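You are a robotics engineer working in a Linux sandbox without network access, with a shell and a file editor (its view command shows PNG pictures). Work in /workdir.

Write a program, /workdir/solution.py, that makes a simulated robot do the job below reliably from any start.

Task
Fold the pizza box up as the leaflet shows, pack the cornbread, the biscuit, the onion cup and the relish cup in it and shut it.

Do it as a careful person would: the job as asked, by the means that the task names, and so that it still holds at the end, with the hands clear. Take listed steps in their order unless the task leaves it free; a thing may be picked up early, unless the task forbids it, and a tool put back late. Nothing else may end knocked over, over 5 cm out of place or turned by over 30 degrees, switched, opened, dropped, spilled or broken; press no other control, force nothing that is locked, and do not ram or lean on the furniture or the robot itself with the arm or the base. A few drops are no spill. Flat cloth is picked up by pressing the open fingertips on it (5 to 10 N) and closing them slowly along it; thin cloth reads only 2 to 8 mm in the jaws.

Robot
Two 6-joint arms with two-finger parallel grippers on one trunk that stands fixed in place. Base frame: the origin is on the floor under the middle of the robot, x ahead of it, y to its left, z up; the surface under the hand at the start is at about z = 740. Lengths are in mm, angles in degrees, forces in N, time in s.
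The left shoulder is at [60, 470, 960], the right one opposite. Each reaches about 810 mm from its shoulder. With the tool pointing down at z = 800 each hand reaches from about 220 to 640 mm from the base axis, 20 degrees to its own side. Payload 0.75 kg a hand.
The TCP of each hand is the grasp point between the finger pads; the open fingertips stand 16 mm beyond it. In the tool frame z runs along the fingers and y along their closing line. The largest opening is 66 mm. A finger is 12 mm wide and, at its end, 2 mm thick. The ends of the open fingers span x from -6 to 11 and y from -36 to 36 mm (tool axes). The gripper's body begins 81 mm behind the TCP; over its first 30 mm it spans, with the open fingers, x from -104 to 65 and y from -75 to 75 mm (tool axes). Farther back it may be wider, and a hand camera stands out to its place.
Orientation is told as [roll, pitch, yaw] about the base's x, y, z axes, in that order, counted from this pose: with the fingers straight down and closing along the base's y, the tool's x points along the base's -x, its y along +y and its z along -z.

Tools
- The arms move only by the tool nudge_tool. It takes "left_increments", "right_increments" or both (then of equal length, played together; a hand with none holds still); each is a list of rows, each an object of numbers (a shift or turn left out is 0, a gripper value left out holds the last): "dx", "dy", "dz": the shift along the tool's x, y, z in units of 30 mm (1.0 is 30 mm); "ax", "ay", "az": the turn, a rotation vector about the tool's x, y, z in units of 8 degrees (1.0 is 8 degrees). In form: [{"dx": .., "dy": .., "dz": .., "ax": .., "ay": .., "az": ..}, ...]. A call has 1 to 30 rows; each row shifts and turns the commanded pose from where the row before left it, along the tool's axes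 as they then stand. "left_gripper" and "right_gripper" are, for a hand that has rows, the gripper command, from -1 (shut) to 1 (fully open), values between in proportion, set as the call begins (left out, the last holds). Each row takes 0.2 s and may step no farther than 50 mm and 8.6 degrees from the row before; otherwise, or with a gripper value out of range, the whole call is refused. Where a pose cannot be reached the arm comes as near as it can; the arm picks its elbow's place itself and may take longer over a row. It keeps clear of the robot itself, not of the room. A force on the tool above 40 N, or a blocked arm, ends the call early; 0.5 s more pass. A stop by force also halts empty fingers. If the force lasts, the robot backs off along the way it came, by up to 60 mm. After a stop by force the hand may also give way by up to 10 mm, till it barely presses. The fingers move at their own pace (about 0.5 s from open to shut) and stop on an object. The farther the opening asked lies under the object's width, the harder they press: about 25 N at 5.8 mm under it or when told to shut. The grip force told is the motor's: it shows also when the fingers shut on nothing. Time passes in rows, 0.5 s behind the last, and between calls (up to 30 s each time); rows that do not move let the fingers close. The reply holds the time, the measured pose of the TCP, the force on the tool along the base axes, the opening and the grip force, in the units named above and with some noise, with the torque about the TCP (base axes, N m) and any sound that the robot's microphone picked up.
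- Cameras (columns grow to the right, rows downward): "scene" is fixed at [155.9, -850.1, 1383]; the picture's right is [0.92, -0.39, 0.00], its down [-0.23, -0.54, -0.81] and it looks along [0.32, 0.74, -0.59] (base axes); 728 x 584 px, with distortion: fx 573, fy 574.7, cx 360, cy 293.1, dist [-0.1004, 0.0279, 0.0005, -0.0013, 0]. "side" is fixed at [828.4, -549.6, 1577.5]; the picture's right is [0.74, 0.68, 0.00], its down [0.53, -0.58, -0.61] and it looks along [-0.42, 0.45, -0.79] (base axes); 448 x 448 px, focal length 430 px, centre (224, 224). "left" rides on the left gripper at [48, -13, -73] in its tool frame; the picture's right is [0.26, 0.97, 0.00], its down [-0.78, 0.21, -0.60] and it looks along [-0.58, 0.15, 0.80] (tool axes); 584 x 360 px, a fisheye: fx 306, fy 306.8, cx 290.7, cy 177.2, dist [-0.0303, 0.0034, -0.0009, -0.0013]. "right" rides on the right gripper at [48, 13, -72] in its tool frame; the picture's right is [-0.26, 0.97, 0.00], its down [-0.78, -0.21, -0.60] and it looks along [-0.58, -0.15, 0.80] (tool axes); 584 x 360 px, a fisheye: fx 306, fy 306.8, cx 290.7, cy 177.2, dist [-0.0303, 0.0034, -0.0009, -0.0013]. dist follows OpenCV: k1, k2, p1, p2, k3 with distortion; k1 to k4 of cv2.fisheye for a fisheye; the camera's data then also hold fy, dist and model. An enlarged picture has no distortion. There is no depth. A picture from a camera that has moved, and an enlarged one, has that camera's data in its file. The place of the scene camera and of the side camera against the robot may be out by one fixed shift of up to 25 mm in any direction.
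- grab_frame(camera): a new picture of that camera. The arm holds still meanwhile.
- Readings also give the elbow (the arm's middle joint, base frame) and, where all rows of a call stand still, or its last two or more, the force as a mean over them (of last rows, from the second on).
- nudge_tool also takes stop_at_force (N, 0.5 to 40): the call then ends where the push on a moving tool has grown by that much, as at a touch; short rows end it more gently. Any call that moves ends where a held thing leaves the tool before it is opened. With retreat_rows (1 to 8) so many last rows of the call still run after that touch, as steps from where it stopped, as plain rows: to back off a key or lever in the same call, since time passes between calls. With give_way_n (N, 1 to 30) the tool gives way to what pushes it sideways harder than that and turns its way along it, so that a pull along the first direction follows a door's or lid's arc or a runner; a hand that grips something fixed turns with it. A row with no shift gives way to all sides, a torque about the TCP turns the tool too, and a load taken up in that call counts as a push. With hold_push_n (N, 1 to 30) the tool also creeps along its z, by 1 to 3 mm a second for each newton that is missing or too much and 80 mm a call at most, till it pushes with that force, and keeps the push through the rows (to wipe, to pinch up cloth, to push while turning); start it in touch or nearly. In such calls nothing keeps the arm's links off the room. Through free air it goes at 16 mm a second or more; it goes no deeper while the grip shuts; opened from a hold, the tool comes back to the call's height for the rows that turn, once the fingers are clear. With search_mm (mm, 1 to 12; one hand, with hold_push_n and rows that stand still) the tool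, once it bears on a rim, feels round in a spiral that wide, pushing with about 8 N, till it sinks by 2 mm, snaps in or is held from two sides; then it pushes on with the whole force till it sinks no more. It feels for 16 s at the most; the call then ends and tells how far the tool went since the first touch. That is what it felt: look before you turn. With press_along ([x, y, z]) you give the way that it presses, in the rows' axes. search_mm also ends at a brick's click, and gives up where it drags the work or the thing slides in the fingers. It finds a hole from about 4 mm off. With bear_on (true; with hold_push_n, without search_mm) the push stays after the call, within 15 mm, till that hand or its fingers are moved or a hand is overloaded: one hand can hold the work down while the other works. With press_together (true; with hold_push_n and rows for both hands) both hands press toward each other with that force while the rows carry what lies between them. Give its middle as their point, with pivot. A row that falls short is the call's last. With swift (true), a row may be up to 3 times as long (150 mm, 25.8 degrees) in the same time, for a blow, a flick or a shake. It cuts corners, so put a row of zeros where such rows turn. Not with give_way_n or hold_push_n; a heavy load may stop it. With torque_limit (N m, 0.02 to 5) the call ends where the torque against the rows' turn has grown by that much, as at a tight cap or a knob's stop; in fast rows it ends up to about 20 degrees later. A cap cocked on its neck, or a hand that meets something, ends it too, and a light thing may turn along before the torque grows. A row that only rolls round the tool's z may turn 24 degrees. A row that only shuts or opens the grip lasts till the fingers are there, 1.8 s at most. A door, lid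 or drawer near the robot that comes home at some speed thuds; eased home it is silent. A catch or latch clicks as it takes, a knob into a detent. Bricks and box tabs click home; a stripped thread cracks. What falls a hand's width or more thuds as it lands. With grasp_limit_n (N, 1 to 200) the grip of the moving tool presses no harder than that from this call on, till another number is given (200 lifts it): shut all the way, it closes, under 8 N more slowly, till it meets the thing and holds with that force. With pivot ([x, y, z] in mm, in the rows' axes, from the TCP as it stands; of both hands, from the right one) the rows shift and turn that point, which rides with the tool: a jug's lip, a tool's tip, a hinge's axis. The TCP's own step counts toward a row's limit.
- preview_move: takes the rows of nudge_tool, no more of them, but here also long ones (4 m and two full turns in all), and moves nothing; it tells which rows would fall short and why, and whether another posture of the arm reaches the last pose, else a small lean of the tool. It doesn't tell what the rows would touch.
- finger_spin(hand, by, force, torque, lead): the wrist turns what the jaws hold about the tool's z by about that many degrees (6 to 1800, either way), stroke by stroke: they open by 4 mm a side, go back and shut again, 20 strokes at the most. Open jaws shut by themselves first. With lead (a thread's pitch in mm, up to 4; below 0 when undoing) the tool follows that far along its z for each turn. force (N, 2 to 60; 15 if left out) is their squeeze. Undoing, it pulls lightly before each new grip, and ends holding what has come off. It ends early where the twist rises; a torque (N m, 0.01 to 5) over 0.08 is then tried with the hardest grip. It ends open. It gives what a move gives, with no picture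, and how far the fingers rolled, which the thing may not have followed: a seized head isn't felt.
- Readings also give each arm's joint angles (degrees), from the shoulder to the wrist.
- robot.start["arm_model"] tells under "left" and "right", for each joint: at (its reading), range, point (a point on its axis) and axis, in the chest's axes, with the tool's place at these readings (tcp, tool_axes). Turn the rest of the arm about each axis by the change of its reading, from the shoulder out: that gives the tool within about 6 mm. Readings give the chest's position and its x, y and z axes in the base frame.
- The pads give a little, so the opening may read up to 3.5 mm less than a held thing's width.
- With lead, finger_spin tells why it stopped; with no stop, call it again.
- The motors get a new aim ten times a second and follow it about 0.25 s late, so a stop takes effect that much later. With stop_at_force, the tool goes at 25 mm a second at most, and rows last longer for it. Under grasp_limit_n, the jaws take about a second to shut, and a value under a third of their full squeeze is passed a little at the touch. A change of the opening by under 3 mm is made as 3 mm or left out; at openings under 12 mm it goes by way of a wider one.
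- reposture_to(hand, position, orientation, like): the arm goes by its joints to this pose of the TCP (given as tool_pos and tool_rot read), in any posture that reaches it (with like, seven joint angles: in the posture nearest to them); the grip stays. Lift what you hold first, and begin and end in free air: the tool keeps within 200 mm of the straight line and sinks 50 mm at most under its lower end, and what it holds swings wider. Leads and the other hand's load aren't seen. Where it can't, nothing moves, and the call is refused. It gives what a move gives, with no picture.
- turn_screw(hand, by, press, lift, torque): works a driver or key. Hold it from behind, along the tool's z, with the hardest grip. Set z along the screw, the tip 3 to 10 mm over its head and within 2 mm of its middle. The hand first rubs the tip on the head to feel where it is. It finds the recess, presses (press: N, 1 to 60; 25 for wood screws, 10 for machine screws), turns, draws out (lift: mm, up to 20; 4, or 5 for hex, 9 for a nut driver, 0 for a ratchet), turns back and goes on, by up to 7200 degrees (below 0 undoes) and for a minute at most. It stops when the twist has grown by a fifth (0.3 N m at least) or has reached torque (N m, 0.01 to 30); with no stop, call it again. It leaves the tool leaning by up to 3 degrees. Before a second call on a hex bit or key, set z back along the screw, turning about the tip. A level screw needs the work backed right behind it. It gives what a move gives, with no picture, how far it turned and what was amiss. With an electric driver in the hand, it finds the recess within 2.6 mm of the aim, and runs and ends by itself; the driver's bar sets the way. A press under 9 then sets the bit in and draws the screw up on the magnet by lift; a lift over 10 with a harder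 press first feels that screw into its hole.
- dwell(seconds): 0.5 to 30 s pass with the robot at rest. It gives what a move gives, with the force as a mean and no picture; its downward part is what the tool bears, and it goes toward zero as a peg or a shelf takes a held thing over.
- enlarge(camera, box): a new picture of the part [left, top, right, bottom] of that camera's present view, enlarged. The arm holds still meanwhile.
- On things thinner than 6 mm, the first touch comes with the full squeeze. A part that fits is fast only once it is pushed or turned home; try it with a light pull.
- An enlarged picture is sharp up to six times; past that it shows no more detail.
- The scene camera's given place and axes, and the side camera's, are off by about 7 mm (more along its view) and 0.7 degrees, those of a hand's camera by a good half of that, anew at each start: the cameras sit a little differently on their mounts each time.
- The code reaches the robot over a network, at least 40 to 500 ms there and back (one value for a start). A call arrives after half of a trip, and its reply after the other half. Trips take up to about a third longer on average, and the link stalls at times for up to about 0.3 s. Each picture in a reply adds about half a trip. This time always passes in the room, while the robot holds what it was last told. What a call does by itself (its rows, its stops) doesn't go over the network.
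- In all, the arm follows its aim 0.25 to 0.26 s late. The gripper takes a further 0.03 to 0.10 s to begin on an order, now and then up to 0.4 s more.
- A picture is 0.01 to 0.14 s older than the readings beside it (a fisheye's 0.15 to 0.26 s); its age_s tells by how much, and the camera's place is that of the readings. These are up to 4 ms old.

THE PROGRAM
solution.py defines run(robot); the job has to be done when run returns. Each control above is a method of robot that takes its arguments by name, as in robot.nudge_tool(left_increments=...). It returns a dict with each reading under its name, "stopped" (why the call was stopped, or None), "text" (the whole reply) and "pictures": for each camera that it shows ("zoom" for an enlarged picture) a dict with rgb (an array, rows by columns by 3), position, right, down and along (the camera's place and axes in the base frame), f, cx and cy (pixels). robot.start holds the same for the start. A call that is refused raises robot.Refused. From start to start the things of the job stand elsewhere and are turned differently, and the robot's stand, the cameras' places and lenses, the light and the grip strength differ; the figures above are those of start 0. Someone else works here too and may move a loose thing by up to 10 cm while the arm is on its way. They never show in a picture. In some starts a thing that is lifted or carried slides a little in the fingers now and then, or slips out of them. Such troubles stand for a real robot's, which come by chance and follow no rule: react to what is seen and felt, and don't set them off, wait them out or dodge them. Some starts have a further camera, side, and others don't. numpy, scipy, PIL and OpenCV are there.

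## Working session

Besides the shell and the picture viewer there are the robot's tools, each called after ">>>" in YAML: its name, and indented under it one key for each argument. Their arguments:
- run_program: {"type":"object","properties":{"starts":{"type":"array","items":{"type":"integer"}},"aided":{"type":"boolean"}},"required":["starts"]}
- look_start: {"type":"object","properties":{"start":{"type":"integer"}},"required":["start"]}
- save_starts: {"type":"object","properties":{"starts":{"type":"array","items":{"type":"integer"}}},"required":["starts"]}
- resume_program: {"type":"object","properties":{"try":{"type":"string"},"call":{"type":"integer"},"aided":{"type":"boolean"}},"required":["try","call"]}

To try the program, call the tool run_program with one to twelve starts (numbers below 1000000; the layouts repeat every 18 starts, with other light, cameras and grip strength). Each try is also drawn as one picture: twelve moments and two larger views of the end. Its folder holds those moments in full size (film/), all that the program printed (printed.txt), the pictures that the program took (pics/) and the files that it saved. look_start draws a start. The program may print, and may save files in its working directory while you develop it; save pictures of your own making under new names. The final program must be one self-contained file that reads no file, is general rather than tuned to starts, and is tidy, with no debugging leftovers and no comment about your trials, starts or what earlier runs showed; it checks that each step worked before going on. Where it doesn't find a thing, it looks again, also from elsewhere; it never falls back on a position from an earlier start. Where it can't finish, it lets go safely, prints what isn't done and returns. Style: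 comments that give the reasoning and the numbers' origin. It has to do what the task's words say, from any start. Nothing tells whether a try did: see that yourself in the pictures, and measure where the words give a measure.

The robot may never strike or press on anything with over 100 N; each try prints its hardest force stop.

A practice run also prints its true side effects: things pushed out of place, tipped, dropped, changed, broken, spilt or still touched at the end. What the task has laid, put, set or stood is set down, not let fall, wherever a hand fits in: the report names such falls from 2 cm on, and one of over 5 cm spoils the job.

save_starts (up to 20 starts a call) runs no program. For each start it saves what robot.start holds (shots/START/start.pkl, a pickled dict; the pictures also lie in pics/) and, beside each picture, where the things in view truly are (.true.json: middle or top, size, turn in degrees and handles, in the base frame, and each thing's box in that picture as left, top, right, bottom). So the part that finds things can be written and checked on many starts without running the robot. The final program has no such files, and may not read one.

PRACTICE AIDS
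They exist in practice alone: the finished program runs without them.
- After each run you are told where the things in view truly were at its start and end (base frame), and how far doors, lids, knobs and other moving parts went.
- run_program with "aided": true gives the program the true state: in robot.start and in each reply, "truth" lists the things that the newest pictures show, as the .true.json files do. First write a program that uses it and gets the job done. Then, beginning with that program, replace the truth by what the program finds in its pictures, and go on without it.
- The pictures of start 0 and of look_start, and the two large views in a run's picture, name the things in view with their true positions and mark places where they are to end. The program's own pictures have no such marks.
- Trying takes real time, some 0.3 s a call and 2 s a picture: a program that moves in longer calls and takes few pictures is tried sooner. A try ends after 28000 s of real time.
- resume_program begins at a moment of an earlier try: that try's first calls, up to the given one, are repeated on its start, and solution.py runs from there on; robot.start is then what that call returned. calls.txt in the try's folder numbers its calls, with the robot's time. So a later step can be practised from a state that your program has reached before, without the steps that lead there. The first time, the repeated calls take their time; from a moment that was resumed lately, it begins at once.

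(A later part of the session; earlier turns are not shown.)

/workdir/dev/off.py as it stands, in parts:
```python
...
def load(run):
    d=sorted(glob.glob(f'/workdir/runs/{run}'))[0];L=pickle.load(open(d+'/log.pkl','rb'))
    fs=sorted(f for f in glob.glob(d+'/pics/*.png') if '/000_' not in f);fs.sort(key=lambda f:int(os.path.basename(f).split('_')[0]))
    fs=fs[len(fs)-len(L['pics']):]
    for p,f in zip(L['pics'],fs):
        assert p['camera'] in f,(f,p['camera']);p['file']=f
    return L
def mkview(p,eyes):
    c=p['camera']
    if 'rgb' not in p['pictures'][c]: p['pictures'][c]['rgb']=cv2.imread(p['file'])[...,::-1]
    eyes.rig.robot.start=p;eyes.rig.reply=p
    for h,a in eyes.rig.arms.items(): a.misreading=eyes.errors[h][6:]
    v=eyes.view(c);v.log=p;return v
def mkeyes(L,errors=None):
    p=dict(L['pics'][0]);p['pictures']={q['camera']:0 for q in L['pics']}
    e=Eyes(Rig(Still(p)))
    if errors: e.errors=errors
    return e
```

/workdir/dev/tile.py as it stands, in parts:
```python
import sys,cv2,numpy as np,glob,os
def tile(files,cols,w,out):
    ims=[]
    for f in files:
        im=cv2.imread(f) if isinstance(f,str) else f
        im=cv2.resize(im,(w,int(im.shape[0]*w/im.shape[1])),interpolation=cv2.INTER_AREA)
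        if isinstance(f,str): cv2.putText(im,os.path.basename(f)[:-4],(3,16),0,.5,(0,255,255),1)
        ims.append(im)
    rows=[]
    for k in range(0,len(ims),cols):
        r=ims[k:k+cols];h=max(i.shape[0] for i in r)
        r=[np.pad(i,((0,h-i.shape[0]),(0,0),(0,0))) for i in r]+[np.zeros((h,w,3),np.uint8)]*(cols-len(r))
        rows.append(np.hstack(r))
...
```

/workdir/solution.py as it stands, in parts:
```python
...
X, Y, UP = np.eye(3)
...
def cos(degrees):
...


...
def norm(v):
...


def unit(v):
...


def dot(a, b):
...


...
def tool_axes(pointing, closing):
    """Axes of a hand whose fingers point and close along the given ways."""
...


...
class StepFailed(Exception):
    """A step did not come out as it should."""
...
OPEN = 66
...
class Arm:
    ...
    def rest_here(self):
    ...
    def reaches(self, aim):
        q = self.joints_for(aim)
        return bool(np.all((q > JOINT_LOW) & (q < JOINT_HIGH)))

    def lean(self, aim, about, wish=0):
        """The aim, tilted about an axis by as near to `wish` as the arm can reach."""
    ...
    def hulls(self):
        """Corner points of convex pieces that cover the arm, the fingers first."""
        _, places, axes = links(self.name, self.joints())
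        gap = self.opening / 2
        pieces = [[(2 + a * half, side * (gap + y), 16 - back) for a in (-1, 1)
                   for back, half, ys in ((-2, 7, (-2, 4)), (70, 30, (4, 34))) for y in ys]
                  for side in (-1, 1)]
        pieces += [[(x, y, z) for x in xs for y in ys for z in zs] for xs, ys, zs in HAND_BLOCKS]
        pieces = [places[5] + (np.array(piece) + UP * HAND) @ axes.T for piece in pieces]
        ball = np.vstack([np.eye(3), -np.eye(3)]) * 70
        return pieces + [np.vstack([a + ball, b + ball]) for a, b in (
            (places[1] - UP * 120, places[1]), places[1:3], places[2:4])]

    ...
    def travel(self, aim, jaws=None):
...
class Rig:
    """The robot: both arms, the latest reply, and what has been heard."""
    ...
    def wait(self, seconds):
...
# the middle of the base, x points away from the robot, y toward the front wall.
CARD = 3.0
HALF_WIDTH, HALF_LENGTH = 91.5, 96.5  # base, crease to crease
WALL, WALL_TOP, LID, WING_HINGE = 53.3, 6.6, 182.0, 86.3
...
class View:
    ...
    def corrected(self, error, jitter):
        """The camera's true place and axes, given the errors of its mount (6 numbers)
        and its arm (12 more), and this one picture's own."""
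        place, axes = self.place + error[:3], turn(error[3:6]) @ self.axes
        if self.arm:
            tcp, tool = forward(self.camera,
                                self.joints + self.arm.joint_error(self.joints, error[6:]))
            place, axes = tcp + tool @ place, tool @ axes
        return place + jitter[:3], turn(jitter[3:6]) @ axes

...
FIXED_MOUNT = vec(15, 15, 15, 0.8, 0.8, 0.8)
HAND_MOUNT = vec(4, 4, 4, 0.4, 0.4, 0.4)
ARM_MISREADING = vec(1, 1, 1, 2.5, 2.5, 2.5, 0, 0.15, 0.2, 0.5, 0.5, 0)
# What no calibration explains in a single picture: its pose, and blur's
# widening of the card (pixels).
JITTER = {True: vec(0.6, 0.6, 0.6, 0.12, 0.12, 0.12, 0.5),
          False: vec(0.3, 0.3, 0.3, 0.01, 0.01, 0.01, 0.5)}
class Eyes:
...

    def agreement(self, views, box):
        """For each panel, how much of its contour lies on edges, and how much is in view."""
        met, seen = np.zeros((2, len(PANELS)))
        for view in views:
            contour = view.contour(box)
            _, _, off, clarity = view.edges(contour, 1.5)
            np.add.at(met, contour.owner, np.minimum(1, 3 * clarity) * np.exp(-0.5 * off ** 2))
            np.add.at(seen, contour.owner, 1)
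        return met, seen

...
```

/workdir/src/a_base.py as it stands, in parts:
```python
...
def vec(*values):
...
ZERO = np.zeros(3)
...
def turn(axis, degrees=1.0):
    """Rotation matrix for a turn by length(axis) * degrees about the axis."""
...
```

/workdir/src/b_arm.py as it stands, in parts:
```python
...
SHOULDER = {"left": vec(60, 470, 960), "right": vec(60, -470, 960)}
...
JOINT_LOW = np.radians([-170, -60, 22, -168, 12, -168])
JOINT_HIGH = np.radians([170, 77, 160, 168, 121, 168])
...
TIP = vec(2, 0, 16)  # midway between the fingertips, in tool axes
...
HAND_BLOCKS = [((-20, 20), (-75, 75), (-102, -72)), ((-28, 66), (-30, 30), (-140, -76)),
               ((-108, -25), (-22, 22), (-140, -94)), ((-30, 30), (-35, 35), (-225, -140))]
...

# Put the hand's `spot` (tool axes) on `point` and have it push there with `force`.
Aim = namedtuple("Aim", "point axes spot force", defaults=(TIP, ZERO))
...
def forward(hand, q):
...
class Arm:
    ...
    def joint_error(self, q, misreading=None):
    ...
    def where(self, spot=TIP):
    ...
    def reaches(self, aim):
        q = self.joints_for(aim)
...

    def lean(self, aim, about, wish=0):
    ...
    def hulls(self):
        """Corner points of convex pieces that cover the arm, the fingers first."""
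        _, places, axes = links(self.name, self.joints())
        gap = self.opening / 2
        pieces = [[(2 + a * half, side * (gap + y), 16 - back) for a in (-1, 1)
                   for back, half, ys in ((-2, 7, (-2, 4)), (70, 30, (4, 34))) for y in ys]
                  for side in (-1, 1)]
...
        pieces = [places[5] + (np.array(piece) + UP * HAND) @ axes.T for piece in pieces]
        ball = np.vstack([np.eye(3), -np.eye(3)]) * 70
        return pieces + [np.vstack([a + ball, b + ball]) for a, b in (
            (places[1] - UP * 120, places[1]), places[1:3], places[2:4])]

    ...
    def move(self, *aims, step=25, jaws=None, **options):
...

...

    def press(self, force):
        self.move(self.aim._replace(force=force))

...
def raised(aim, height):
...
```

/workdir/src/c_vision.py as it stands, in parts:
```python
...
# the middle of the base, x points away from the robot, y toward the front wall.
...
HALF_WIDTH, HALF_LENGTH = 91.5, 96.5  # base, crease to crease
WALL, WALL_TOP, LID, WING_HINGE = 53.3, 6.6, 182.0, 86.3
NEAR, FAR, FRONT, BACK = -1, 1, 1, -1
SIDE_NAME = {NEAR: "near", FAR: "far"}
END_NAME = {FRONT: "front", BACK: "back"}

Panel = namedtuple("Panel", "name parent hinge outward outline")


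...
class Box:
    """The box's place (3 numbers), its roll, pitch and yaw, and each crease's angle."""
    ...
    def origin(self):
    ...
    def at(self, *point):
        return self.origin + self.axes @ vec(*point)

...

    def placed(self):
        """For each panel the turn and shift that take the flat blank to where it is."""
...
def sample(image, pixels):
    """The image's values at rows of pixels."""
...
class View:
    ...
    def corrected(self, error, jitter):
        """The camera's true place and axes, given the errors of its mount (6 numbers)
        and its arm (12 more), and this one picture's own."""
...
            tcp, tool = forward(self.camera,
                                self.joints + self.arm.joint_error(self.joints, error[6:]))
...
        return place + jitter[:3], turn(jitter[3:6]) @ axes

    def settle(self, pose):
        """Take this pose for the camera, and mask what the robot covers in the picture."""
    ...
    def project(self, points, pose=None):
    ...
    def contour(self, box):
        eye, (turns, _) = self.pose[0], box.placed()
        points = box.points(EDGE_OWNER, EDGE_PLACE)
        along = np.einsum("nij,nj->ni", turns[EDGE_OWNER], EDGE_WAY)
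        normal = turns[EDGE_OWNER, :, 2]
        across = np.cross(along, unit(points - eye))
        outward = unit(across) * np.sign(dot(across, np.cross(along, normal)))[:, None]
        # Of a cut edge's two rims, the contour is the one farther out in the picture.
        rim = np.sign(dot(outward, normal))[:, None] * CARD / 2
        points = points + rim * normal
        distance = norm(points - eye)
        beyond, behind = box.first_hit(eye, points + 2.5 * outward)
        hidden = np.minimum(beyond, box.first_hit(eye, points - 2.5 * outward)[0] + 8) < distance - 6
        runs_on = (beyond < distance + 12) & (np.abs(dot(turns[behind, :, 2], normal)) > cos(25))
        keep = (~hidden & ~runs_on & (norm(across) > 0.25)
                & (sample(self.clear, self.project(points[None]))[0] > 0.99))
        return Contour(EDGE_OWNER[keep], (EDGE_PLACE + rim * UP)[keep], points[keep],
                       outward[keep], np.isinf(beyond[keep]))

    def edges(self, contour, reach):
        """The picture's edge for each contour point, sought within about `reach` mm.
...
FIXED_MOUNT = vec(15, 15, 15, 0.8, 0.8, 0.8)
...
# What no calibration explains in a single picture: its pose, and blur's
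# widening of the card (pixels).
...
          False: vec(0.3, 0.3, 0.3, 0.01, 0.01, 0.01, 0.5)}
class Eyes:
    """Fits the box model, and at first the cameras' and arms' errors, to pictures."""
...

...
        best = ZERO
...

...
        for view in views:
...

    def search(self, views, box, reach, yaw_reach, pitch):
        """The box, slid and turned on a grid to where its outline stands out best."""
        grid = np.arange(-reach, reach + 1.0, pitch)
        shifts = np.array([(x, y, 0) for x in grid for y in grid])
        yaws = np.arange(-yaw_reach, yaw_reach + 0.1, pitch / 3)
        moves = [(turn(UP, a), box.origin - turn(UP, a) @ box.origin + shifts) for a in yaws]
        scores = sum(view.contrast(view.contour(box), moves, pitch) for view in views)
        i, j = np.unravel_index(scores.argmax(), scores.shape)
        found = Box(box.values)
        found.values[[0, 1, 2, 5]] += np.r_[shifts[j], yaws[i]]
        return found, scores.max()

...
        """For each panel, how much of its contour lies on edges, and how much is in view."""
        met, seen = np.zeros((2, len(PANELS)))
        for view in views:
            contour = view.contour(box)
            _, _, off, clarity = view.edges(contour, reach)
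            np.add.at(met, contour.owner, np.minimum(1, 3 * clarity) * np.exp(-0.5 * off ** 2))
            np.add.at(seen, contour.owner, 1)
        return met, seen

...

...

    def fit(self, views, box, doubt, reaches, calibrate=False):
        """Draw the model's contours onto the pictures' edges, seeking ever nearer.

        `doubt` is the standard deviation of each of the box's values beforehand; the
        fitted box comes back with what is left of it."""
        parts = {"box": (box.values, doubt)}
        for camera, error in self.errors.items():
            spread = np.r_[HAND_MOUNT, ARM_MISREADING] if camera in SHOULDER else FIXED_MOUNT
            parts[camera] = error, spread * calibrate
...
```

```bash
cd /workdir && for r in 041 047; do echo "== $r"; grep -v '^$' runs/${r}_start0/printed.txt | cut -c1-200 | head -36; done; sed -n '/^def bend/,/^def jgo/p' runs/049_start0/solution.py | head -3
```

```text
== 041
143 c0 box [383.0, -121.0, 753.0] 179.0 t0 iw=11 wt=12 fbe=84 bw=4 fw=27 nbe=85 fs=79 ffe=83 nfe=83 | tip [  1.9 168.9  55.8] lag [ 2.   4.3 -3.2] F [-0.2  4.  -0.8] o 2.0
144 c1 box [383.0, -121.0, 753.0] 179.0 t0 iw=10 wt=11 fbe=84 bw=4 fw=53 nbe=85 fs=79 ffe=83 nfe=83 | tip [  2.4 138.9  82.6] lag [2.4 4.9 0.2] F [-7.1 11.9  3. ] o 2.0
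145 c2 box [383.0, -121.0, 753.0] 179.0 t0 iw=8 wt=10 fbe=84 bw=4 fw=80 nbe=85 fs=78 nfe=87 ffe=87 | tip [ 2.2 99.5 93.4] lag [2.2 1.7 2.8] F [-6.1 12.7  8.7] o 2.0
146 c3 box [383.0, -121.0, 753.0] 179.0 t0 iw=10 wt=12 fbe=84 bw=4 fw=79 nbe=85 fs=78 nfe=87 ffe=87 | tip [ 2.  99.7 92.6] lag [ 2.  -3.6  3.7] F [-3.2 10.6 16.5] o 2.0
147 c4 box [383.0, -121.0, 753.0] 179.0 t0 iw=11 wt=42 fw=56 fbe=84 bw=4 nfe=83 nbe=85 ffe=83 fs=78 | tip [  2.3 114.   83.2] lag [ 2.3 -0.5 -0.7] F [ 1.9  5.1 16.9] o 2.6
148 c5 box [383.0, -121.0, 753.0] 179.0 t0 iw=8 wt=78 fw=30 fbe=84 bw=4 nfe=83 ffe=83 nbe=85 fs=78 | tip [  1.9 124.7  63.9] lag [ 1.9 -0.5 -9.8] F [-5.8 19.9  8. ] o 3.2
149 c6 box [383.0, -122.0, 753.0] 179.0 t0 iw=6 wt=94 fw=15 fbe=84 bw=4 nfe=83 ffe=83 nbe=85 fs=78 | tip [  1.8 131.   51. ] lag [ 1.7 -5.3 -1.9] F [-7.  20.   6.1] o 2.1
150 z box [383.0, -122.0, 753.0] 179.0 t0 iw=6 wt=94 fw=15 fbe=84 bw=4 nfe=83 ffe=83 nbe=85 fs=78
151 r0 box [383.0, -122.0, 753.0] 179.0 t0 iw=6 wt=72 fw=20 fbe=84 bw=4 nfe=83 ffe=83 nbe=85 fs=78 | tip [  2.1 141.   58.8] lag [ 2.1 -1.5 -0.5] F [  9.3 -14.4  -3.7] o 2.1
152 r1 box [383.0, -122.0, 753.0] 179.0 t0 iw=3 wt=59 fw=35 fbe=84 bw=4 nfe=83 nbe=85 ffe=83 fs=78 | tip [  2.  134.4  71.4] lag [ 2.   1.9 -3.7] F [ 0.5 -0.2 -5.7] o 2.0
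153 r2 box [383.0, -122.0, 753.0] 179.0 t0 iw=3 wt=57 fw=30 fbe=84 bw=4 nbe=85 nfe=83 ffe=83 fs=78 | tip [  2.1 141.7  67.8] lag [ 2.1  0.4 -2.4] F [  8.3 -13.   -4.6] o 2.0
155 set box [383.0, -122.0, 753.0] 179.0 t0 iw=1 fbe=84 bw=4 nbe=85 fs=78 wt=53 ns=78 fw=30 nfe=83 | tip [  0.9 143.8 118.1] lag [ 1.   2.5 -2. ] F [ 0.5 -0.4 -5. ] o 30.0
159 p0 box [383.0, -122.0, 753.0] 179.0 t0 nfe=106 iw=4 wt=74 fbe=84 fw=85 bw=4 nbe=85 fs=79 ns=80 | tip [-46.4  55.2  73.9] lag [ 1.6 -2.3  2.1] F [-3.9 12.1  2.5] o 57.8
160 p1 box [383.0, -122.0, 753.0] 179.0 t0 nfe=107 wt=93 iw=12 fw=81 fbe=84 bw=4 nbe=85 fs=92 ns=92 | tip [-47.1  56.5  55.3] lag [ 0.9  1.2 -0.5] F [-1.1  4.8  8.8] o 58.6
161 p2 box [383.0, -122.0, 753.0] 179.0 t0 nfe=107 wt=91 iw=14 fw=81 fbe=84 bw=3 nbe=85 fs=92 ns=92 | tip [-46.7  56.5  54.5] lag [ 1.2 -3.5 11.5] F [  2.7 -10.2  19.7] o 58.4
164 sunk box [383.0, -121.0, 753.0] 179.0 t0 nfe=96 wt=65 iw=57 fw=81 fbe=84 bw=2 nbe=85 fs=92 ns=92 | tip [-47.1  60.6  45.8] lag [1.  0.6 2.8] F [ 2.5 -7.2 13.1] o 58.7
165 p3 box [383.0, -121.0, 753.0] 179.0 t0 nfe=90 fw=89 iw=71 wt=88 fbe=84 bw=2 nbe=85 fs=89 ns=89 | tip [-52.4  71.3  16.6] lag [ -4.3   9.  -10.3] F [-0.7  0.7  8.5] o 47.7
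166 p4 box [383.0, -121.0, 753.0] 179.0 t0 nfe=90 fw=89 iw=72 wt=88 fbe=84 bw=2 nbe=85 fs=89 ns=89 | tip [-49.9  72.   16. ] lag [-1.9  4.2 -2.9] F [ 1.2 -7.5  6.1] o 35.5
167 p5 box [383.0, -121.0, 753.0] 179.0 t0 nfe=90 iw=75 fw=89 wt=88 fbe=84 bw=2 nbe=85 fs=89 ns=89 | tip [-49.8  75.8  15.9] lag [-1.8 -0.5  1.6] F [  3.4 -11.    2.3] o 22.9
168 p6 box [383.0, -121.0, 753.0] 179.0 t0 nfe=90 iw=95 fw=89 wt=76 fbe=84 bw=2 nbe=85 fs=88 ns=88 | tip [-49.8  89.8  15.8] lag [-1.9 -2.1  3.6] F [ 1.8 -8.1  4.4] o 16.1
169 wait box [383.0, -121.0, 753.0] 179.0 t0 nfe=90 iw=109 fw=90 wt=71 fbe=84 bw=2 nbe=85 fs=88 ns=88 | tip [-49.6  93.3  15.7] lag [-1.6  1.4  3.5] F [-2.   3.4  4.4] o 8.4
None
171 open box [383.0, -121.0, 753.0] 179.0 t0 nfe=90 fw=90 iw=109 wt=70 fbe=84 bw=2 nbe=85 fs=88 ns=88 | tip [-50.5  94.5  15.7] lag [-2.4  2.6  3.6] F [-1.6  8.   0.3] o 50.0
172 free box [383.0, -121.0, 753.0] 179.0 t0 fbe=84 nfe=90 bw=2 nbe=85 fs=88 wt=70 iw=109 fw=90 ns=88 | tip [-77.7  96.9  86.4] lag [ 0.3  1.9 -3.6] F [  4.4 -12.9  -3.1] o 50.0
173 z box [383.0, -121.0, 753.0] 179.0 t0 fbe=84 nfe=90 bw=2 nbe=85 fs=88 wt=70 iw=109 fw=90 ns=88
== 047
169  379.1 [89.9, 71.1, 109.0] tab y 90.35 z 2.85 8.4 [-1.7, 4.1, 3.8]
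170 force 380.6 [89.9, 71.8, 108.4] tab y 90.42 z 2.77 8.4 [8.3, -21.0, 7.7]
171 eased 382.6 [89.8, 73.3, 106.9] tab y 90.37 z 2.62 24.2 [9.8, -27.2, 8.4]
171  box [383.0, -120.0, 753.0] 179.0 t0 nfe=90 fw=90 iw=107 wt=73 fbe=84 bw=2 nbe=85 fs=88 ns=88 | tip [-50.7  91.5  15.2] lag [-2.6  5.1  3.1] F [  9.8 -27.2   8.4] o 24.2
172  386.3 [89.8, 73.9, 106.3] tab y 90.35 z 2.55 23.9 [7.7, -24.3, 9.7]
174 more 391.5 [89.7, 76.0, 104.2] tab y 90.29 z 2.33 24.3 [7.9, -21.6, 13.1]
174  box [382.0, -118.0, 753.0] 179.0 t0 nfe=90 fw=90 iw=104 wt=76 fbe=84 bw=2 nbe=85 fs=89 ns=89 | tip [-51.7  93.3  14.7] lag [-3.6  6.9  2.5] F [  7.9 -21.6  13.1] o 24.3
176 open 395.4 [89.6, 76.3, 102.7] tab y 89.15 z 2.32 50.5 [-1.5, 3.2, -0.2]
def bend(b,O,c,u,n,r,al,top,tag):
    h='right'
    def at(t,sg,back=0):
```

```bash
cd /workdir && python3 - <<'EOF'
import re
p='src/c_vision.py';s=open(p).read()
s=s.replace('''        return self.origin + self.axes @ vec(*point)

''','''        return self.origin + self.axes @ vec(*point)

    def aim(self, point, axes, spot=TIP, force=ZERO):
        """An aim that is given in box axes."""
        return Aim(self.at(*point), self.axes @ axes, spot, self.axes @ vec(*force))

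''')
s=s.replace('''        place, axes = self.place + error[:3], turn(error[3:6]) @ self.axes
        if self.arm:
            tcp, tool = forward(self.camera,
                                self.joints + self.arm.joint_error(self.joints, error[6:]))
            place, axes = tcp + tool @ place, tool @ axes
''','''        place, tilt = self.place + error[:3], turn(error[3:6])
        axes = tilt @ self.axes
        if self.arm:  # tilted about the fingertips, which thus keep their place in the picture
            tcp, tool = forward(self.camera,
                                self.joints + self.arm.joint_error(self.joints, error[6:]))
            place, axes = tcp + tool @ (TIP + tilt @ (place - TIP)), tool @ axes
''')
s=s.replace("HAND_MOUNT = vec(4, 4, 4, 0.4, 0.4, 0.4)","HAND_MOUNT = vec(0.6, 0.6, 0.8, 0.4, 0.4, 0.4)  # once the fingertips have been found")
s=s.replace("ARM_MISREADING = vec(1, 1, 1, 2.5, 2.5, 2.5, 0, 0.15, 0.2, 0.5, 0.5, 0)","ARM_MISREADING = vec(1, 0.7, 0.7, 3, 3, 3, 0, 0.06, 0.08, 0.3, 0.3, 0)")
s=s.replace("JITTER = {True: vec(0.6, 0.6, 0.6, 0.12, 0.12, 0.12, 0.5),","JITTER = {True: vec(0.4, 0.4, 0.4, 0.08, 0.08, 0.08, 0.5),")
s=s.replace('''    def search(self, views''','''    def find_fingertips(self, views):
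        """Learn how a hand's camera is shifted on its mount from where the dark, open
        fingers show in the mean of its pictures."""
        view, shade = views[0], np.mean([view.shade for view in views], 0)
        # A tip is 10 wide; the finger widens by 0.325 a side and thickens by 0.445 per mm.
        rims = [(rim, out) for s in (-1, 1) for k in np.linspace(0.5, 9.5, 7) for rim, out in (
            ((k - 2.6, s * 33.5, 16), -s * Y),
            ((-2.6 - 0.325 * k, s * (33.5 + 0.096 * k), 16 - k), -s * Y),
            ((7.5 + 0.325 * k, s * (35.2 + 0.445 * k), 16 - k), X))]
        points, out = np.array(rims).swapaxes(0, 1)
        best = ZERO
        for pitch, count in ((2, 10), (0.7, 6), (0.2, 6)):
            shifts = best + pitch * (np.indices([2 * count + 1] * 3).reshape(3, -1).T - count)
            pose = view.place + shifts[:, None], view.axes
            inside, outside = (sample(shade, view.project(points + side * (pitch + 0.2) * out, pose))
                               for side in (-1, 1))
            best = shifts[(np.exp(outside) - np.exp(inside)).sum(1).argmax()]
        self.errors[view.camera] = np.r_[best, np.zeros(15)]

    def find_board_edge(self, views, box):
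        """The dark board's near edge against the wooden table, as x = slope * y + x0."""
        lines = np.array([(slope, x0) for slope in np.arange(-0.1, 0.1, 0.004)
                          for x0 in np.arange(190.0, box.origin[0] - 20)])
        ys = box.origin[1] + np.arange(-300.0, 250, 25)
        xs, score = lines[:, :1] * ys + lines[:, 1:], 0
        for view in views:
            # From before the board its side shows too, down to the table.
            zs = box.origin[2] - BOARD * (view.pose[0][0] < xs)
            table, board = (view.project(np.stack([xs + d, ys + 0 * xs, zs], -1)) for d in (-2, 2))
            step = np.clip(sample(view.kraft, table) - sample(view.kraft, board), -0.6, 0.6)
            score += (step * sample(view.clear, table) * sample(view.clear, board)).sum(1)
        return lines[score.argmax()]

    def search(self, views''')
s=s.replace('''    def fit(self, views, box''','''    def scan(self, views, box, crease):
        """The box with this crease at the angle where most of the contour meets edges."""
        def merit(trial):
            met, seen = self.agreement(views, trial, 2.5)
            return met.sum() - 0.5 * seen.sum() - abs(trial[crease] - box[crease]) / 30

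        trials = [Box(box.values) for _ in range(30)]
        for k, trial in enumerate(trials):
            trial[crease] = 4 * k
        return max([box] + trials, key=merit)

    def fit(self, views, box''')
s=s.replace("def agreement(self, views, box):","def agreement(self, views, box, reach=1.5):").replace("view.edges(contour, 1.5)","view.edges(contour, reach)")
s=s.replace("CARD = 3.0\n","CARD, BOARD = 3.0, 12.0  # thickness of the card, and of the board that it lies on\n")
open(p,'w').write(s)

p='src/b_arm.py';s=open(p).read()
s=s.replace('''# Put the hand's''','''HAND_CORNERS = np.array([[(x, y, z) for x in xs for y in ys for z in zs]
                         for xs, ys, zs in HAND_BLOCKS], float)
# The robot keeps its hands out of x < 178 below z = 847, where its platform is.
PLATFORM_X, PLATFORM_Z = 180, 849

# Put the hand's''')
s=s.replace('''        pieces += [[(x, y, z) for x in xs for y in ys for z in zs] for xs, ys, zs in HAND_BLOCKS]
''','''        pieces += list(HAND_CORNERS)
''')
s=s.replace('''        return bool(np.all((q > JOINT_LOW) & (q < JOINT_HIGH)))
''','''        x, _, z = (aim.point + (HAND_CORNERS - aim.spot) @ aim.axes.T).T
        return (np.all((q > JOINT_LOW) & (q < JOINT_HIGH))
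                and not np.any((x < PLATFORM_X) & (z < PLATFORM_Z)))
''')
s=s.replace('''    def press(self, force):''','''    def lift(self, height, jaws=None):
        self.move(raised(self.aim, 0), raised(self.aim, height), jaws=jaws)

    def press(self, force):''')
s=s.replace('''(-225, -140))]

HAND_CORNERS''','''(-225, -140))]
HAND_CORNERS''')
open(p,'w').write(s)
EOF
cat > /tmp/t8.py <<'EOF'
exec(open('/workdir/dev/off.py').read())
np.set_printoptions(precision=2)
for n in (4,11,17):
    L=load(f'054_start{n}');st=pickle.loads(L['states']['end'][1]);R={}
    for name,keep in (('all',None),('sub',{'left':(0,1,3,4,5,6,8,10),'right':(0,1,2,3,5,6,9,10,13)})):
        e=mkeyes(L);V=[mkview(p,e) for p in L['pics']];t0=time.time()
        if keep: V=V[:2]+[V[2+k] for k in keep['left']]+[V[16+k] for k in keep['right']]
        for h in SHOULDER:
            e.find_fingertips([v for v in V if v.camera==h]);print(n,h,e.errors[h][:3],end=' ')
        box,_=max((e.search([v],Box(np.r_[450,-100,752,np.zeros(17)]),225,20,15) for v in V[:2]),key=lambda f:f[1])
        for v in V:
            v.settle(v.corrected(e.errors[v.camera],np.zeros(6)));v.jitter[:3]=box.origin-e.search([v],box,60,0,10)[0].origin
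        b,sd=e.fit(V,box,np.r_[30,30,3,0,0,5,np.zeros(14)],(15,15,8,4,2,1.5),True);R[name]=b,e
        print('\n   ',b.values[:6],e.find_board_edge(V,b),'%.1fs'%(time.time()-t0),np.array([np.divide(*np.sum(e.agreement([v],b),1)) for v in V]).min(),[e.errors[h][:3] for h in SHOULDER])
    for h in SHOULDER:
        d=[]
        for p in L['pics']:
            if p['camera']==h:
                a=e.rig.arms[h];e.rig.reply=p;o=[]
                for b,ee in R.values(): a.misreading=ee.errors[h][6:];o.append((a.where(vec(0,0,130))-b.origin)@b.axes)
                d.append(o[0]-o[1])
        print('   diff',h,np.mean(d,0),np.abs(d).max(0))
EOF
python3 /tmp/t8.py
```

```text
4 left [-1.4 -1.8 -1.6] 4 right [ 4.7  6.2 -4.3] 
    [ 498.83 -165.39  753.26    0.      0.      1.11] [ -0.02 327.  ] 6.1s 0.6010275892809513 [array([-1.74, -1.17, -0.68]), array([ 3.96,  6.3 , -4.05])]
4 left [-1.4 -1.8 -1.4] 4 right [ 4.7  6.2 -4.3] 
    [ 498.95 -165.59  753.33    0.      0.      1.07] [ -0.02 327.  ] 4.1s 0.5969977497175001 [array([-1.63, -1.18, -0.5 ]), array([ 3.95,  6.42, -4.  ])]
   diff left [-0.12 -0.1  -0.07] [0.25 0.35 0.35]
   diff right [-0.1  -0.09  0.09] [0.35 0.27 0.21]
11 left [ 1.1 -1.1 -5.2] 11 right [  4.2  -0.4 -11.5] 
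    [499.46 -35.99 753.25   0.     0.    -1.42] [  0.03 332.  ] 6.1s 0.6779793812392751 [array([ 0.43, -1.32, -4.8 ]), array([  4.51,  -0.24, -11.89])]
11 left [ 1.1 -1.1 -5.3] 11 right [  4.2  -0.4 -11.5] 
    [499.36 -36.03 753.85   0.     0.    -1.42] [  0.02 331.  ] 3.7s 0.6809222753587348 [array([ 0.72, -1.37, -5.35]), array([  4.59,  -0.2 , -12.32])]
   diff left [-0.22  0.44  0.58] [0.41 0.55 0.73]
   diff right [-0.01 -0.08  0.48] [0.23 0.27 0.61]
17 left [-6.2  0.8  7.2] 17 right [ 3.3  3.3 -2.8] 
    [ 439.96 -192.85  752.52    0.      0.      0.5 ] [ -0. 270.] 5.5s 0.6036938233370066 [array([-5.92,  1.65,  7.32]), array([ 2.66,  3.21, -2.31])]
17 left [-6.4  0.8  7.4] 17 right [ 3.3  3.3 -2.9] 
    [ 439.72 -193.02  752.74    0.      0.      0.49] [ -0.01 269.  ] 3.5s 0.59504835465733 [array([-6.12,  1.49,  7.55]), array([ 2.73,  3.43, -2.51])]
   diff left [-0.32 -0.18 -0.09] [0.57 0.34 0.33]
   diff right [-0.07 -0.12  0.28] [0.28 0.3  0.48]
```

```bash
cd /workdir && python3 - <<'EOF'
p='src/c_vision.py';s=open(p).read()
s=s.replace('''        runs_on = (beyond < distance + 12) & (np.abs(dot(turns[behind, :, 2], normal)) > cos(25))
''','''        facing = np.abs(dot(unit(points - eye), normal)) + 0.01
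        runs_on = ((beyond < distance + np.maximum(12, 6 / facing))
                   & (np.abs(dot(turns[behind, :, 2], normal)) > cos(25)))
''')
open(p,'w').write(s)
EOF
cat > src/e_job.py <<'EOF'


# ------------------------------------------------------------ keeping track

DOWN = tool_axes(-UP, Y)
# Fingers closing along x, with the camera's housing turned away from the shoulder.
ACROSS = {"right": tool_axes(-UP, -X), "left": tool_axes(-UP, X)}

# The middle of what both arms reach on the board.
WORK_MIDDLE = vec(425, -110, 752)
# Where each hand looks at the blank from: its tip's place from that middle, its turn
# about the vertical and its tilts about y and x.  They span the postures of the work.
CALIBRATION_POSES = {
    "right": [(-60, -330, 170, 80, 0, 10), (0, -380, 150, 90, 0, 35), (40, -260, 140, 90, 35, 0),
              (50, -120, 150, 140, 0, 0), (-80, -180, 80, 110, -10, 0),
              (-110, -60, 140, 90, -40, 0), (-110, -250, 130, 90, -40, 0),
              (-130, -200, 150, 10, 0, 0), (-120, -20, 160, -20, 0, 5)],
    "left": [(-90, 260, 130, 0, 0, -45), (-140, 170, 150, -10, 0, -10),
             (-60, 200, 90, -50, 0, -10), (-20, 150, 150, -60, -10, -17),
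             (-130, 170, 130, -90, -25, -15), (40, 230, 150, -130, 0, -10),
             (0, 300, 130, -90, 0, -35), (-60, 260, 170, -80, 0, -10)]}


def doubts(place=0, height=0, pitch=0, yaw=0, creases=0):
    """Standard deviations for the box's values."""
    return Box(np.r_[place, place, height, pitch, pitch / 3, yaw, [creases] * (Box.SIZE - 6)])


class Bench:
    """The two arms, and what is known of the box between them."""

    def __init__(self, robot):
        self.rig = Rig(robot)
        self.left, self.right = self.rig.arms["left"], self.rig.arms["right"]
        self.eyes = Eyes(self.rig)
        self.box = Box(np.r_[WORK_MIDDLE, np.zeros(Box.SIZE - 3)])
        self.board_edge = None

    def match(self, views, box):
        met, seen = self.eyes.agreement(views, box)
        return met.sum() / (seen.sum() + 1)

    def calibrate(self):
        """Find the blank and, on it, the errors of both arms and all cameras."""
        self.eyes, views = Eyes(self.rig), []
        for arm in (self.right, self.left):
            self.stand_back(arm, 400)
        for arm in (self.left, self.right):
            for *place, spin, about_y, about_x in CALIBRATION_POSES[arm.name]:
                aim = Aim(WORK_MIDDLE + place, turn(Y, about_y) @ turn(UP, spin) @ DOWN)
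                arm.travel(arm.lean(aim, X, about_x))
                self.rig.wait(0.5)
                views.append(self.eyes.view(arm.name))
            self.eyes.find_fingertips([view for view in views if view.arm is arm])
            self.stand_back(arm, 400)
        for view in views:
            view.settle(view.corrected(self.eyes.errors[view.camera], np.zeros(6)))
        views += [self.eyes.view(camera) for camera in self.rig.fixed_cameras]
        box, _ = self.eyes.search(views[::-2], self.box, 220, 20, 20)
        for view in views:  # uncalibrated, each picture puts the blank somewhere else
            view.jitter[:3] = box.origin - self.eyes.search([view], box, 70, 0, 10)[0].origin
        box, _ = self.eyes.fit(views, box, doubts(30, 3, yaw=5).values,
                               (15, 15, 8, 4, 2, 1.5), calibrate=True)
        # If the blank was moved meanwhile, no one calibration explains all pictures.
        astray = [view for view in views if norm(view.jitter[:3]) > 2.5]
        if len(astray) > 1 or self.match(views, box) < 0.75:
            raise StepFailed("the pictures of the blank do not agree")
        for arm in (self.left, self.right):
            arm.misreading = self.eyes.errors[arm.name][6:]
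            arm.rest_here()
        self.box, self.board_edge = box, self.eyes.find_board_edge(views, box)

    def stand_back(self, arm, distance=None):
        """Lift the hand out of the work, to where its camera overlooks the box."""
        side = np.sign(SHOULDER[arm.name][1])
        if distance is None:
            lid_begun = max(self.box[name] for name in LID_FLAPS) > 20
            distance = 400 if arm is self.right and lid_begun else 240
        _, y, z = self.box.origin
        if arm.aim.point[2] < z + 110:
            arm.lift(z + 110 - arm.aim.point[2])
        aim = Aim(vec(370, y + side * distance, z + 240), ACROSS[arm.name])
        arm.travel(arm.lean(aim, X, -10 * side), OPEN)

    def look(self, *creases, hands=("left", "right"), doubt=doubts(8, 0.2, 0, 3, 3)):
        """Bring the model up to date.  The named creases may stand at any angle."""
        self.rig.wait(0.5)  # a picture is up to 0.26 s older than the readings beside it
        views = [self.eyes.view(camera) for camera in (*self.rig.fixed_cameras, *hands)]
        fits = []
        for reach, yaw_reach, pitch in ((20, 4, 4), (128, 24, 8)):
            box, _ = self.eyes.search(views, self.box, reach, yaw_reach, pitch)
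            box, _ = self.eyes.fit(views, box, doubt.values, (8, 4))
            for crease in creases:
                box = self.eyes.scan(views, box, crease)
            box, _ = self.eyes.fit(views, box, doubt.values, (4, 2.5, 1.5))
            fits.append((self.match(views, box), box))
            if fits[-1][0] > 0.65:
                break
        match, box = max(fits, key=lambda fit: fit[0])
        if match < 0.45:
            raise StepFailed("the box is not to be made out")
        self.box = box
EOF
python3 - <<'EOF'
p='/workdir/src/c_vision.py';s=open(p).read()
s=s.replace('''        for view in views:
            view.settle(pose(view, x))
        if calibrate''','''        for view in views:
            view.jitter = x[slots[view]]
            view.settle(pose(view, x))
        if calibrate''')
s=s.replace('''END_NAME = {FRONT: "front", BACK: "back"}
''','''END_NAME = {FRONT: "front", BACK: "back"}
FRONT_CREASES = ("front wall", "wall top", "inner wall")
LID_FLAPS = ("near wing", "far wing", "lid flap")
''')
open(p,'w').write(s)
EOF
sed -n '/^def main/,$p' runs/046_start0/solution.py | grep -v '^STATE' | cut -c1-260 | head -12; grep -v '^$' runs/021_start0/printed.txt | cut -c1-200 | head -12;  grep -v '^$' runs/050_start0/printed.txt | cut -c1-200 | head -14
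```

```text
def main(b):
    W=b.box();L='left'
    b.press(L,0*UP);b.grip(L,50);ang(b,'open');b.go(L,W(-78,95,90));ang(b,'free')
    R=turn(b.B@X,-40)@across(b,L);f=A(2+5+.325*14,0,2)
    b.go(L,W(0,91,90),R,f,grip=66);ang(b);b.go(L,W(0,91,60),pt=f,step=3);ang(b,'on')
    for F in (8,14,19,24,28): b.press(L,-A(0,0,1)*F,f);dwell(b,4);ang(b,'F%d'%F)
    unhold(b,40);ang(b,'off');dwell(b,10);ang(b)
    park(b,L);unhold(b,90,'right');park(b,'right');dwell(b,20);b.zoom('side',W(50,90,4),70);ang(b)

CALL=193
4 drag box [410.0, -195.0, 753.0] -180.0 t0  | tip [ -59.6 -128.3    4.3] lag [-1.   3.9  0.3] F [6.9 6.2 3.8] o 65.6
5 drag box [402.0, -205.0, 753.0] 180.0 t0  | tip [ -69.4 -140.1    4.1] lag [-1.4  3.4  0.1] F [6.1 6.  4.6] o 65.6
15 under box [402.0, -206.0, 753.0] -180.0 t0  | tip [-143.8   64.1   -6.9] lag [-8.8 -0.9 -0.9] F [-8.  16.   3.6] o 66.0
17 rolled box [444.0, -205.0, 830.0] 180.0 t57 fs=56 ns=9 fbe=1 bw=27 fw=1 fwg=6 | tip [-23.9  58.3 185.9] lag [-18.9  -6.7  -6.9] F [-14.9  19.8  -4.8] o 66.0
21 pinched box [448.0, -205.0, 832.0] 179.0 t59 fs=59 ns=6 fbe=1 bw=31 fw=1 | tip [-13.   61.4 183.4] lag [-8.  -3.6 -9.4] F [  8.6 -18.2  -0.3] o 2.0
24 unpinned box [455.0, -204.0, 841.0] 179.0 t55 ns=8 bw=17 lid=2 fbe=1 fw=1 fwg=2 | tip [-12.   62.  189.1] lag [-7.  -3.  -3.7] F [  6.8 -14.3   1.2] o 2.0
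26 down box [411.0, -196.0, 760.0] -178.0 t4 ns=86 fw=1 fbe=2 fwg=1 bw=9 nbe=-4 | tip [-87.4  66.   39.3] lag [4.1 1.  1.3] F [-6.5 14.3  2.4] o 2.2
28 free box [421.0, -197.0, 753.0] 179.0 t0 ns=46 fbe=1 fwg=1 bw=9 lid=-2
35 arc box [415.0, -196.0, 753.0] 177.0 t0 fbe=-10 fs=125 bw=8 ns=46 | tip [ 66.7 -62.7  34.5] lag [ 8.3 -7.8  7.2] F [12.3  0.1  0.9] o 66.0
38 settled box [415.0, -196.0, 753.0] 177.0 t0 fs=136 fbe=-10 bw=8 ffe=-2 ns=46 | tip [ 62.2 -58.6  30.2] lag [ 11.1 -11.4   8.6] F [ 7.5 -3.6  1. ] o 66.0
38 holder box [415.0, -196.0, 753.0] 177.0 t0 fs=136 fbe=-10 bw=8 ffe=-2 ns=46 | tip [-3.3 60.   7.7] lag [-4.3  0.   0.7] F [ 0.8 -2.3 20.5] o 66.0
40 set box [415.0, -196.0, 753.0] 177.0 t0 fs=78 fbe=-2 ffe=-1 ns=46 bw=7 | tip [113.5 -54.1  87.4] lag [-1.5  1.  -2.6] F [-1.1 -0.5 -4.7] o 66.0
282 ch down box [384.0, -117.0, 753.0] 179.0 t0 nw=75 iw=90 fw=90 wt=90 nfe=90 ns=89 lf=80 nbe=85 fs=89 | tip [ -48.  -250.1    4.6] lag [-3.7  0.1 -0.4] F [ 1.1  0.4 11.8] o 66.0
283 ch w66 box [384.0, -117.0, 753.0] 179.0 t0 nw=75 iw=90 fw=90 wt=90 nfe=90 ns=89 lf=80 nbe=85 fs=89 | tip [ -47.8 -250.2    4.5] lag [-3.4 -0.1 -0.5] F [-4.5 -4.3 11.9] o 65.7
284 ch w58 box [384.0, -117.0, 753.0] 178.0 t0 nw=78 iw=90 fw=90 wt=90 nfe=90 ns=89 lf=80 nbe=85 fs=89 | tip [ -49.3 -249.4    5.1] lag [-4.3  0.8 -0.2] F [-7.3 -3.1 13.3] o 56.6
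285 ch w50 box [384.0, -117.0, 753.0] 178.0 t0 nw=94 iw=90 fw=90 wt=90 nfe=90 ns=89 lf=80 nbe=85 fwg=95 | tip [ -51.5 -249.     5.2] lag [-6.2  1.3 -0.5] F [-9.4 -3.4 15.9] o 47.7
286 ch w42 box [384.0, -117.0, 753.0] 178.0 t0 nw=110 iw=90 fw=90 wt=90 nfe=90 lf=80 ns=89 fwg=95 nbe=85 | tip [ -52.1 -248.6    4.7] lag [-6.8  1.6 -1.2] F [-10.8  -3.2  16.8] o 39.4
287 ch w34 box [384.0, -117.0, 753.0] 178.0 t0 nw=122 iw=90 fw=90 wt=90 nfe=90 lf=80 ns=89 fwg=95 nbe=85 | tip [ -52.  -248.7    4.9] lag [-6.8  1.5 -1.1] F [-11.7  -3.5  18.8] o 31.4
288 ch w26 box [383.0, -117.0, 753.0] 178.0 t0 nw=133 iw=90 fw=90 wt=90 nfe=90 lf=80 ns=89 fwg=95 nbe=85 | tip [ -52.5 -248.7    4.9] lag [-7.5  1.6 -0.9] F [-9.4 -0.6 18. ] o 23.9
289 ch w20 box [383.0, -117.0, 753.0] 178.0 t0 nw=145 iw=90 fw=90 wt=90 nfe=90 lf=80 ns=89 fwg=95 nbe=85 | tip [ -52.3 -248.6    4.8] lag [-7.2  1.7 -1. ] F [-9.7 -0.9 20.2] o 17.6
290 ch w15 box [384.0, -117.0, 753.0] 178.0 t0 nw=154 iw=90 fw=90 wt=90 nfe=90 lf=80 ns=89 fwg=95 nbe=85 | tip [ -52.  -248.7    4.8] lag [-6.9  1.6 -1.1] F [-13.6  -3.2  22.3] o 13.6
291 ch max box [384.0, -117.0, 753.0] 179.0 t0 nw=154 iw=90 fw=90 wt=90 nfe=90 lf=80 ns=89 fwg=95 nbe=85 | tip [ -51.2 -248.7    4.9] lag [-6.1  1.5 -1. ] F [-10.9  -2.9  21.3] o 13.6
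299 ch set box [385.0, -117.0, 753.0] 179.0 t0 iw=90 fw=90 wt=90 nfe=90 nw=91 ns=89 fs=89 lf=80 nbe=85
300 chorded box [385.0, -117.0, 753.0] 179.0 t0 iw=90 fw=90 wt=90 nfe=90 nw=91 ns=89 fs=89 lf=80 nbe=85
304 moved box [388.0, -62.0, 753.0] 178.0 t0 iw=90 fw=90 wt=90 nfe=90 nw=91 ns=89 lf=80 fs=89 nbe=85
310 raised box [390.0, -59.0, 753.0] 179.0 t0 iw=90 fw=90 wt=90 nfe=90 lf=46 ns=89 nw=91 lid=10 fs=89 fwg=95 | tip [ -34.5 -114.8  250. ] lag [-4.5  1.  -1.6] F [-7.3 -9.6 -1.9] o 2.0
```

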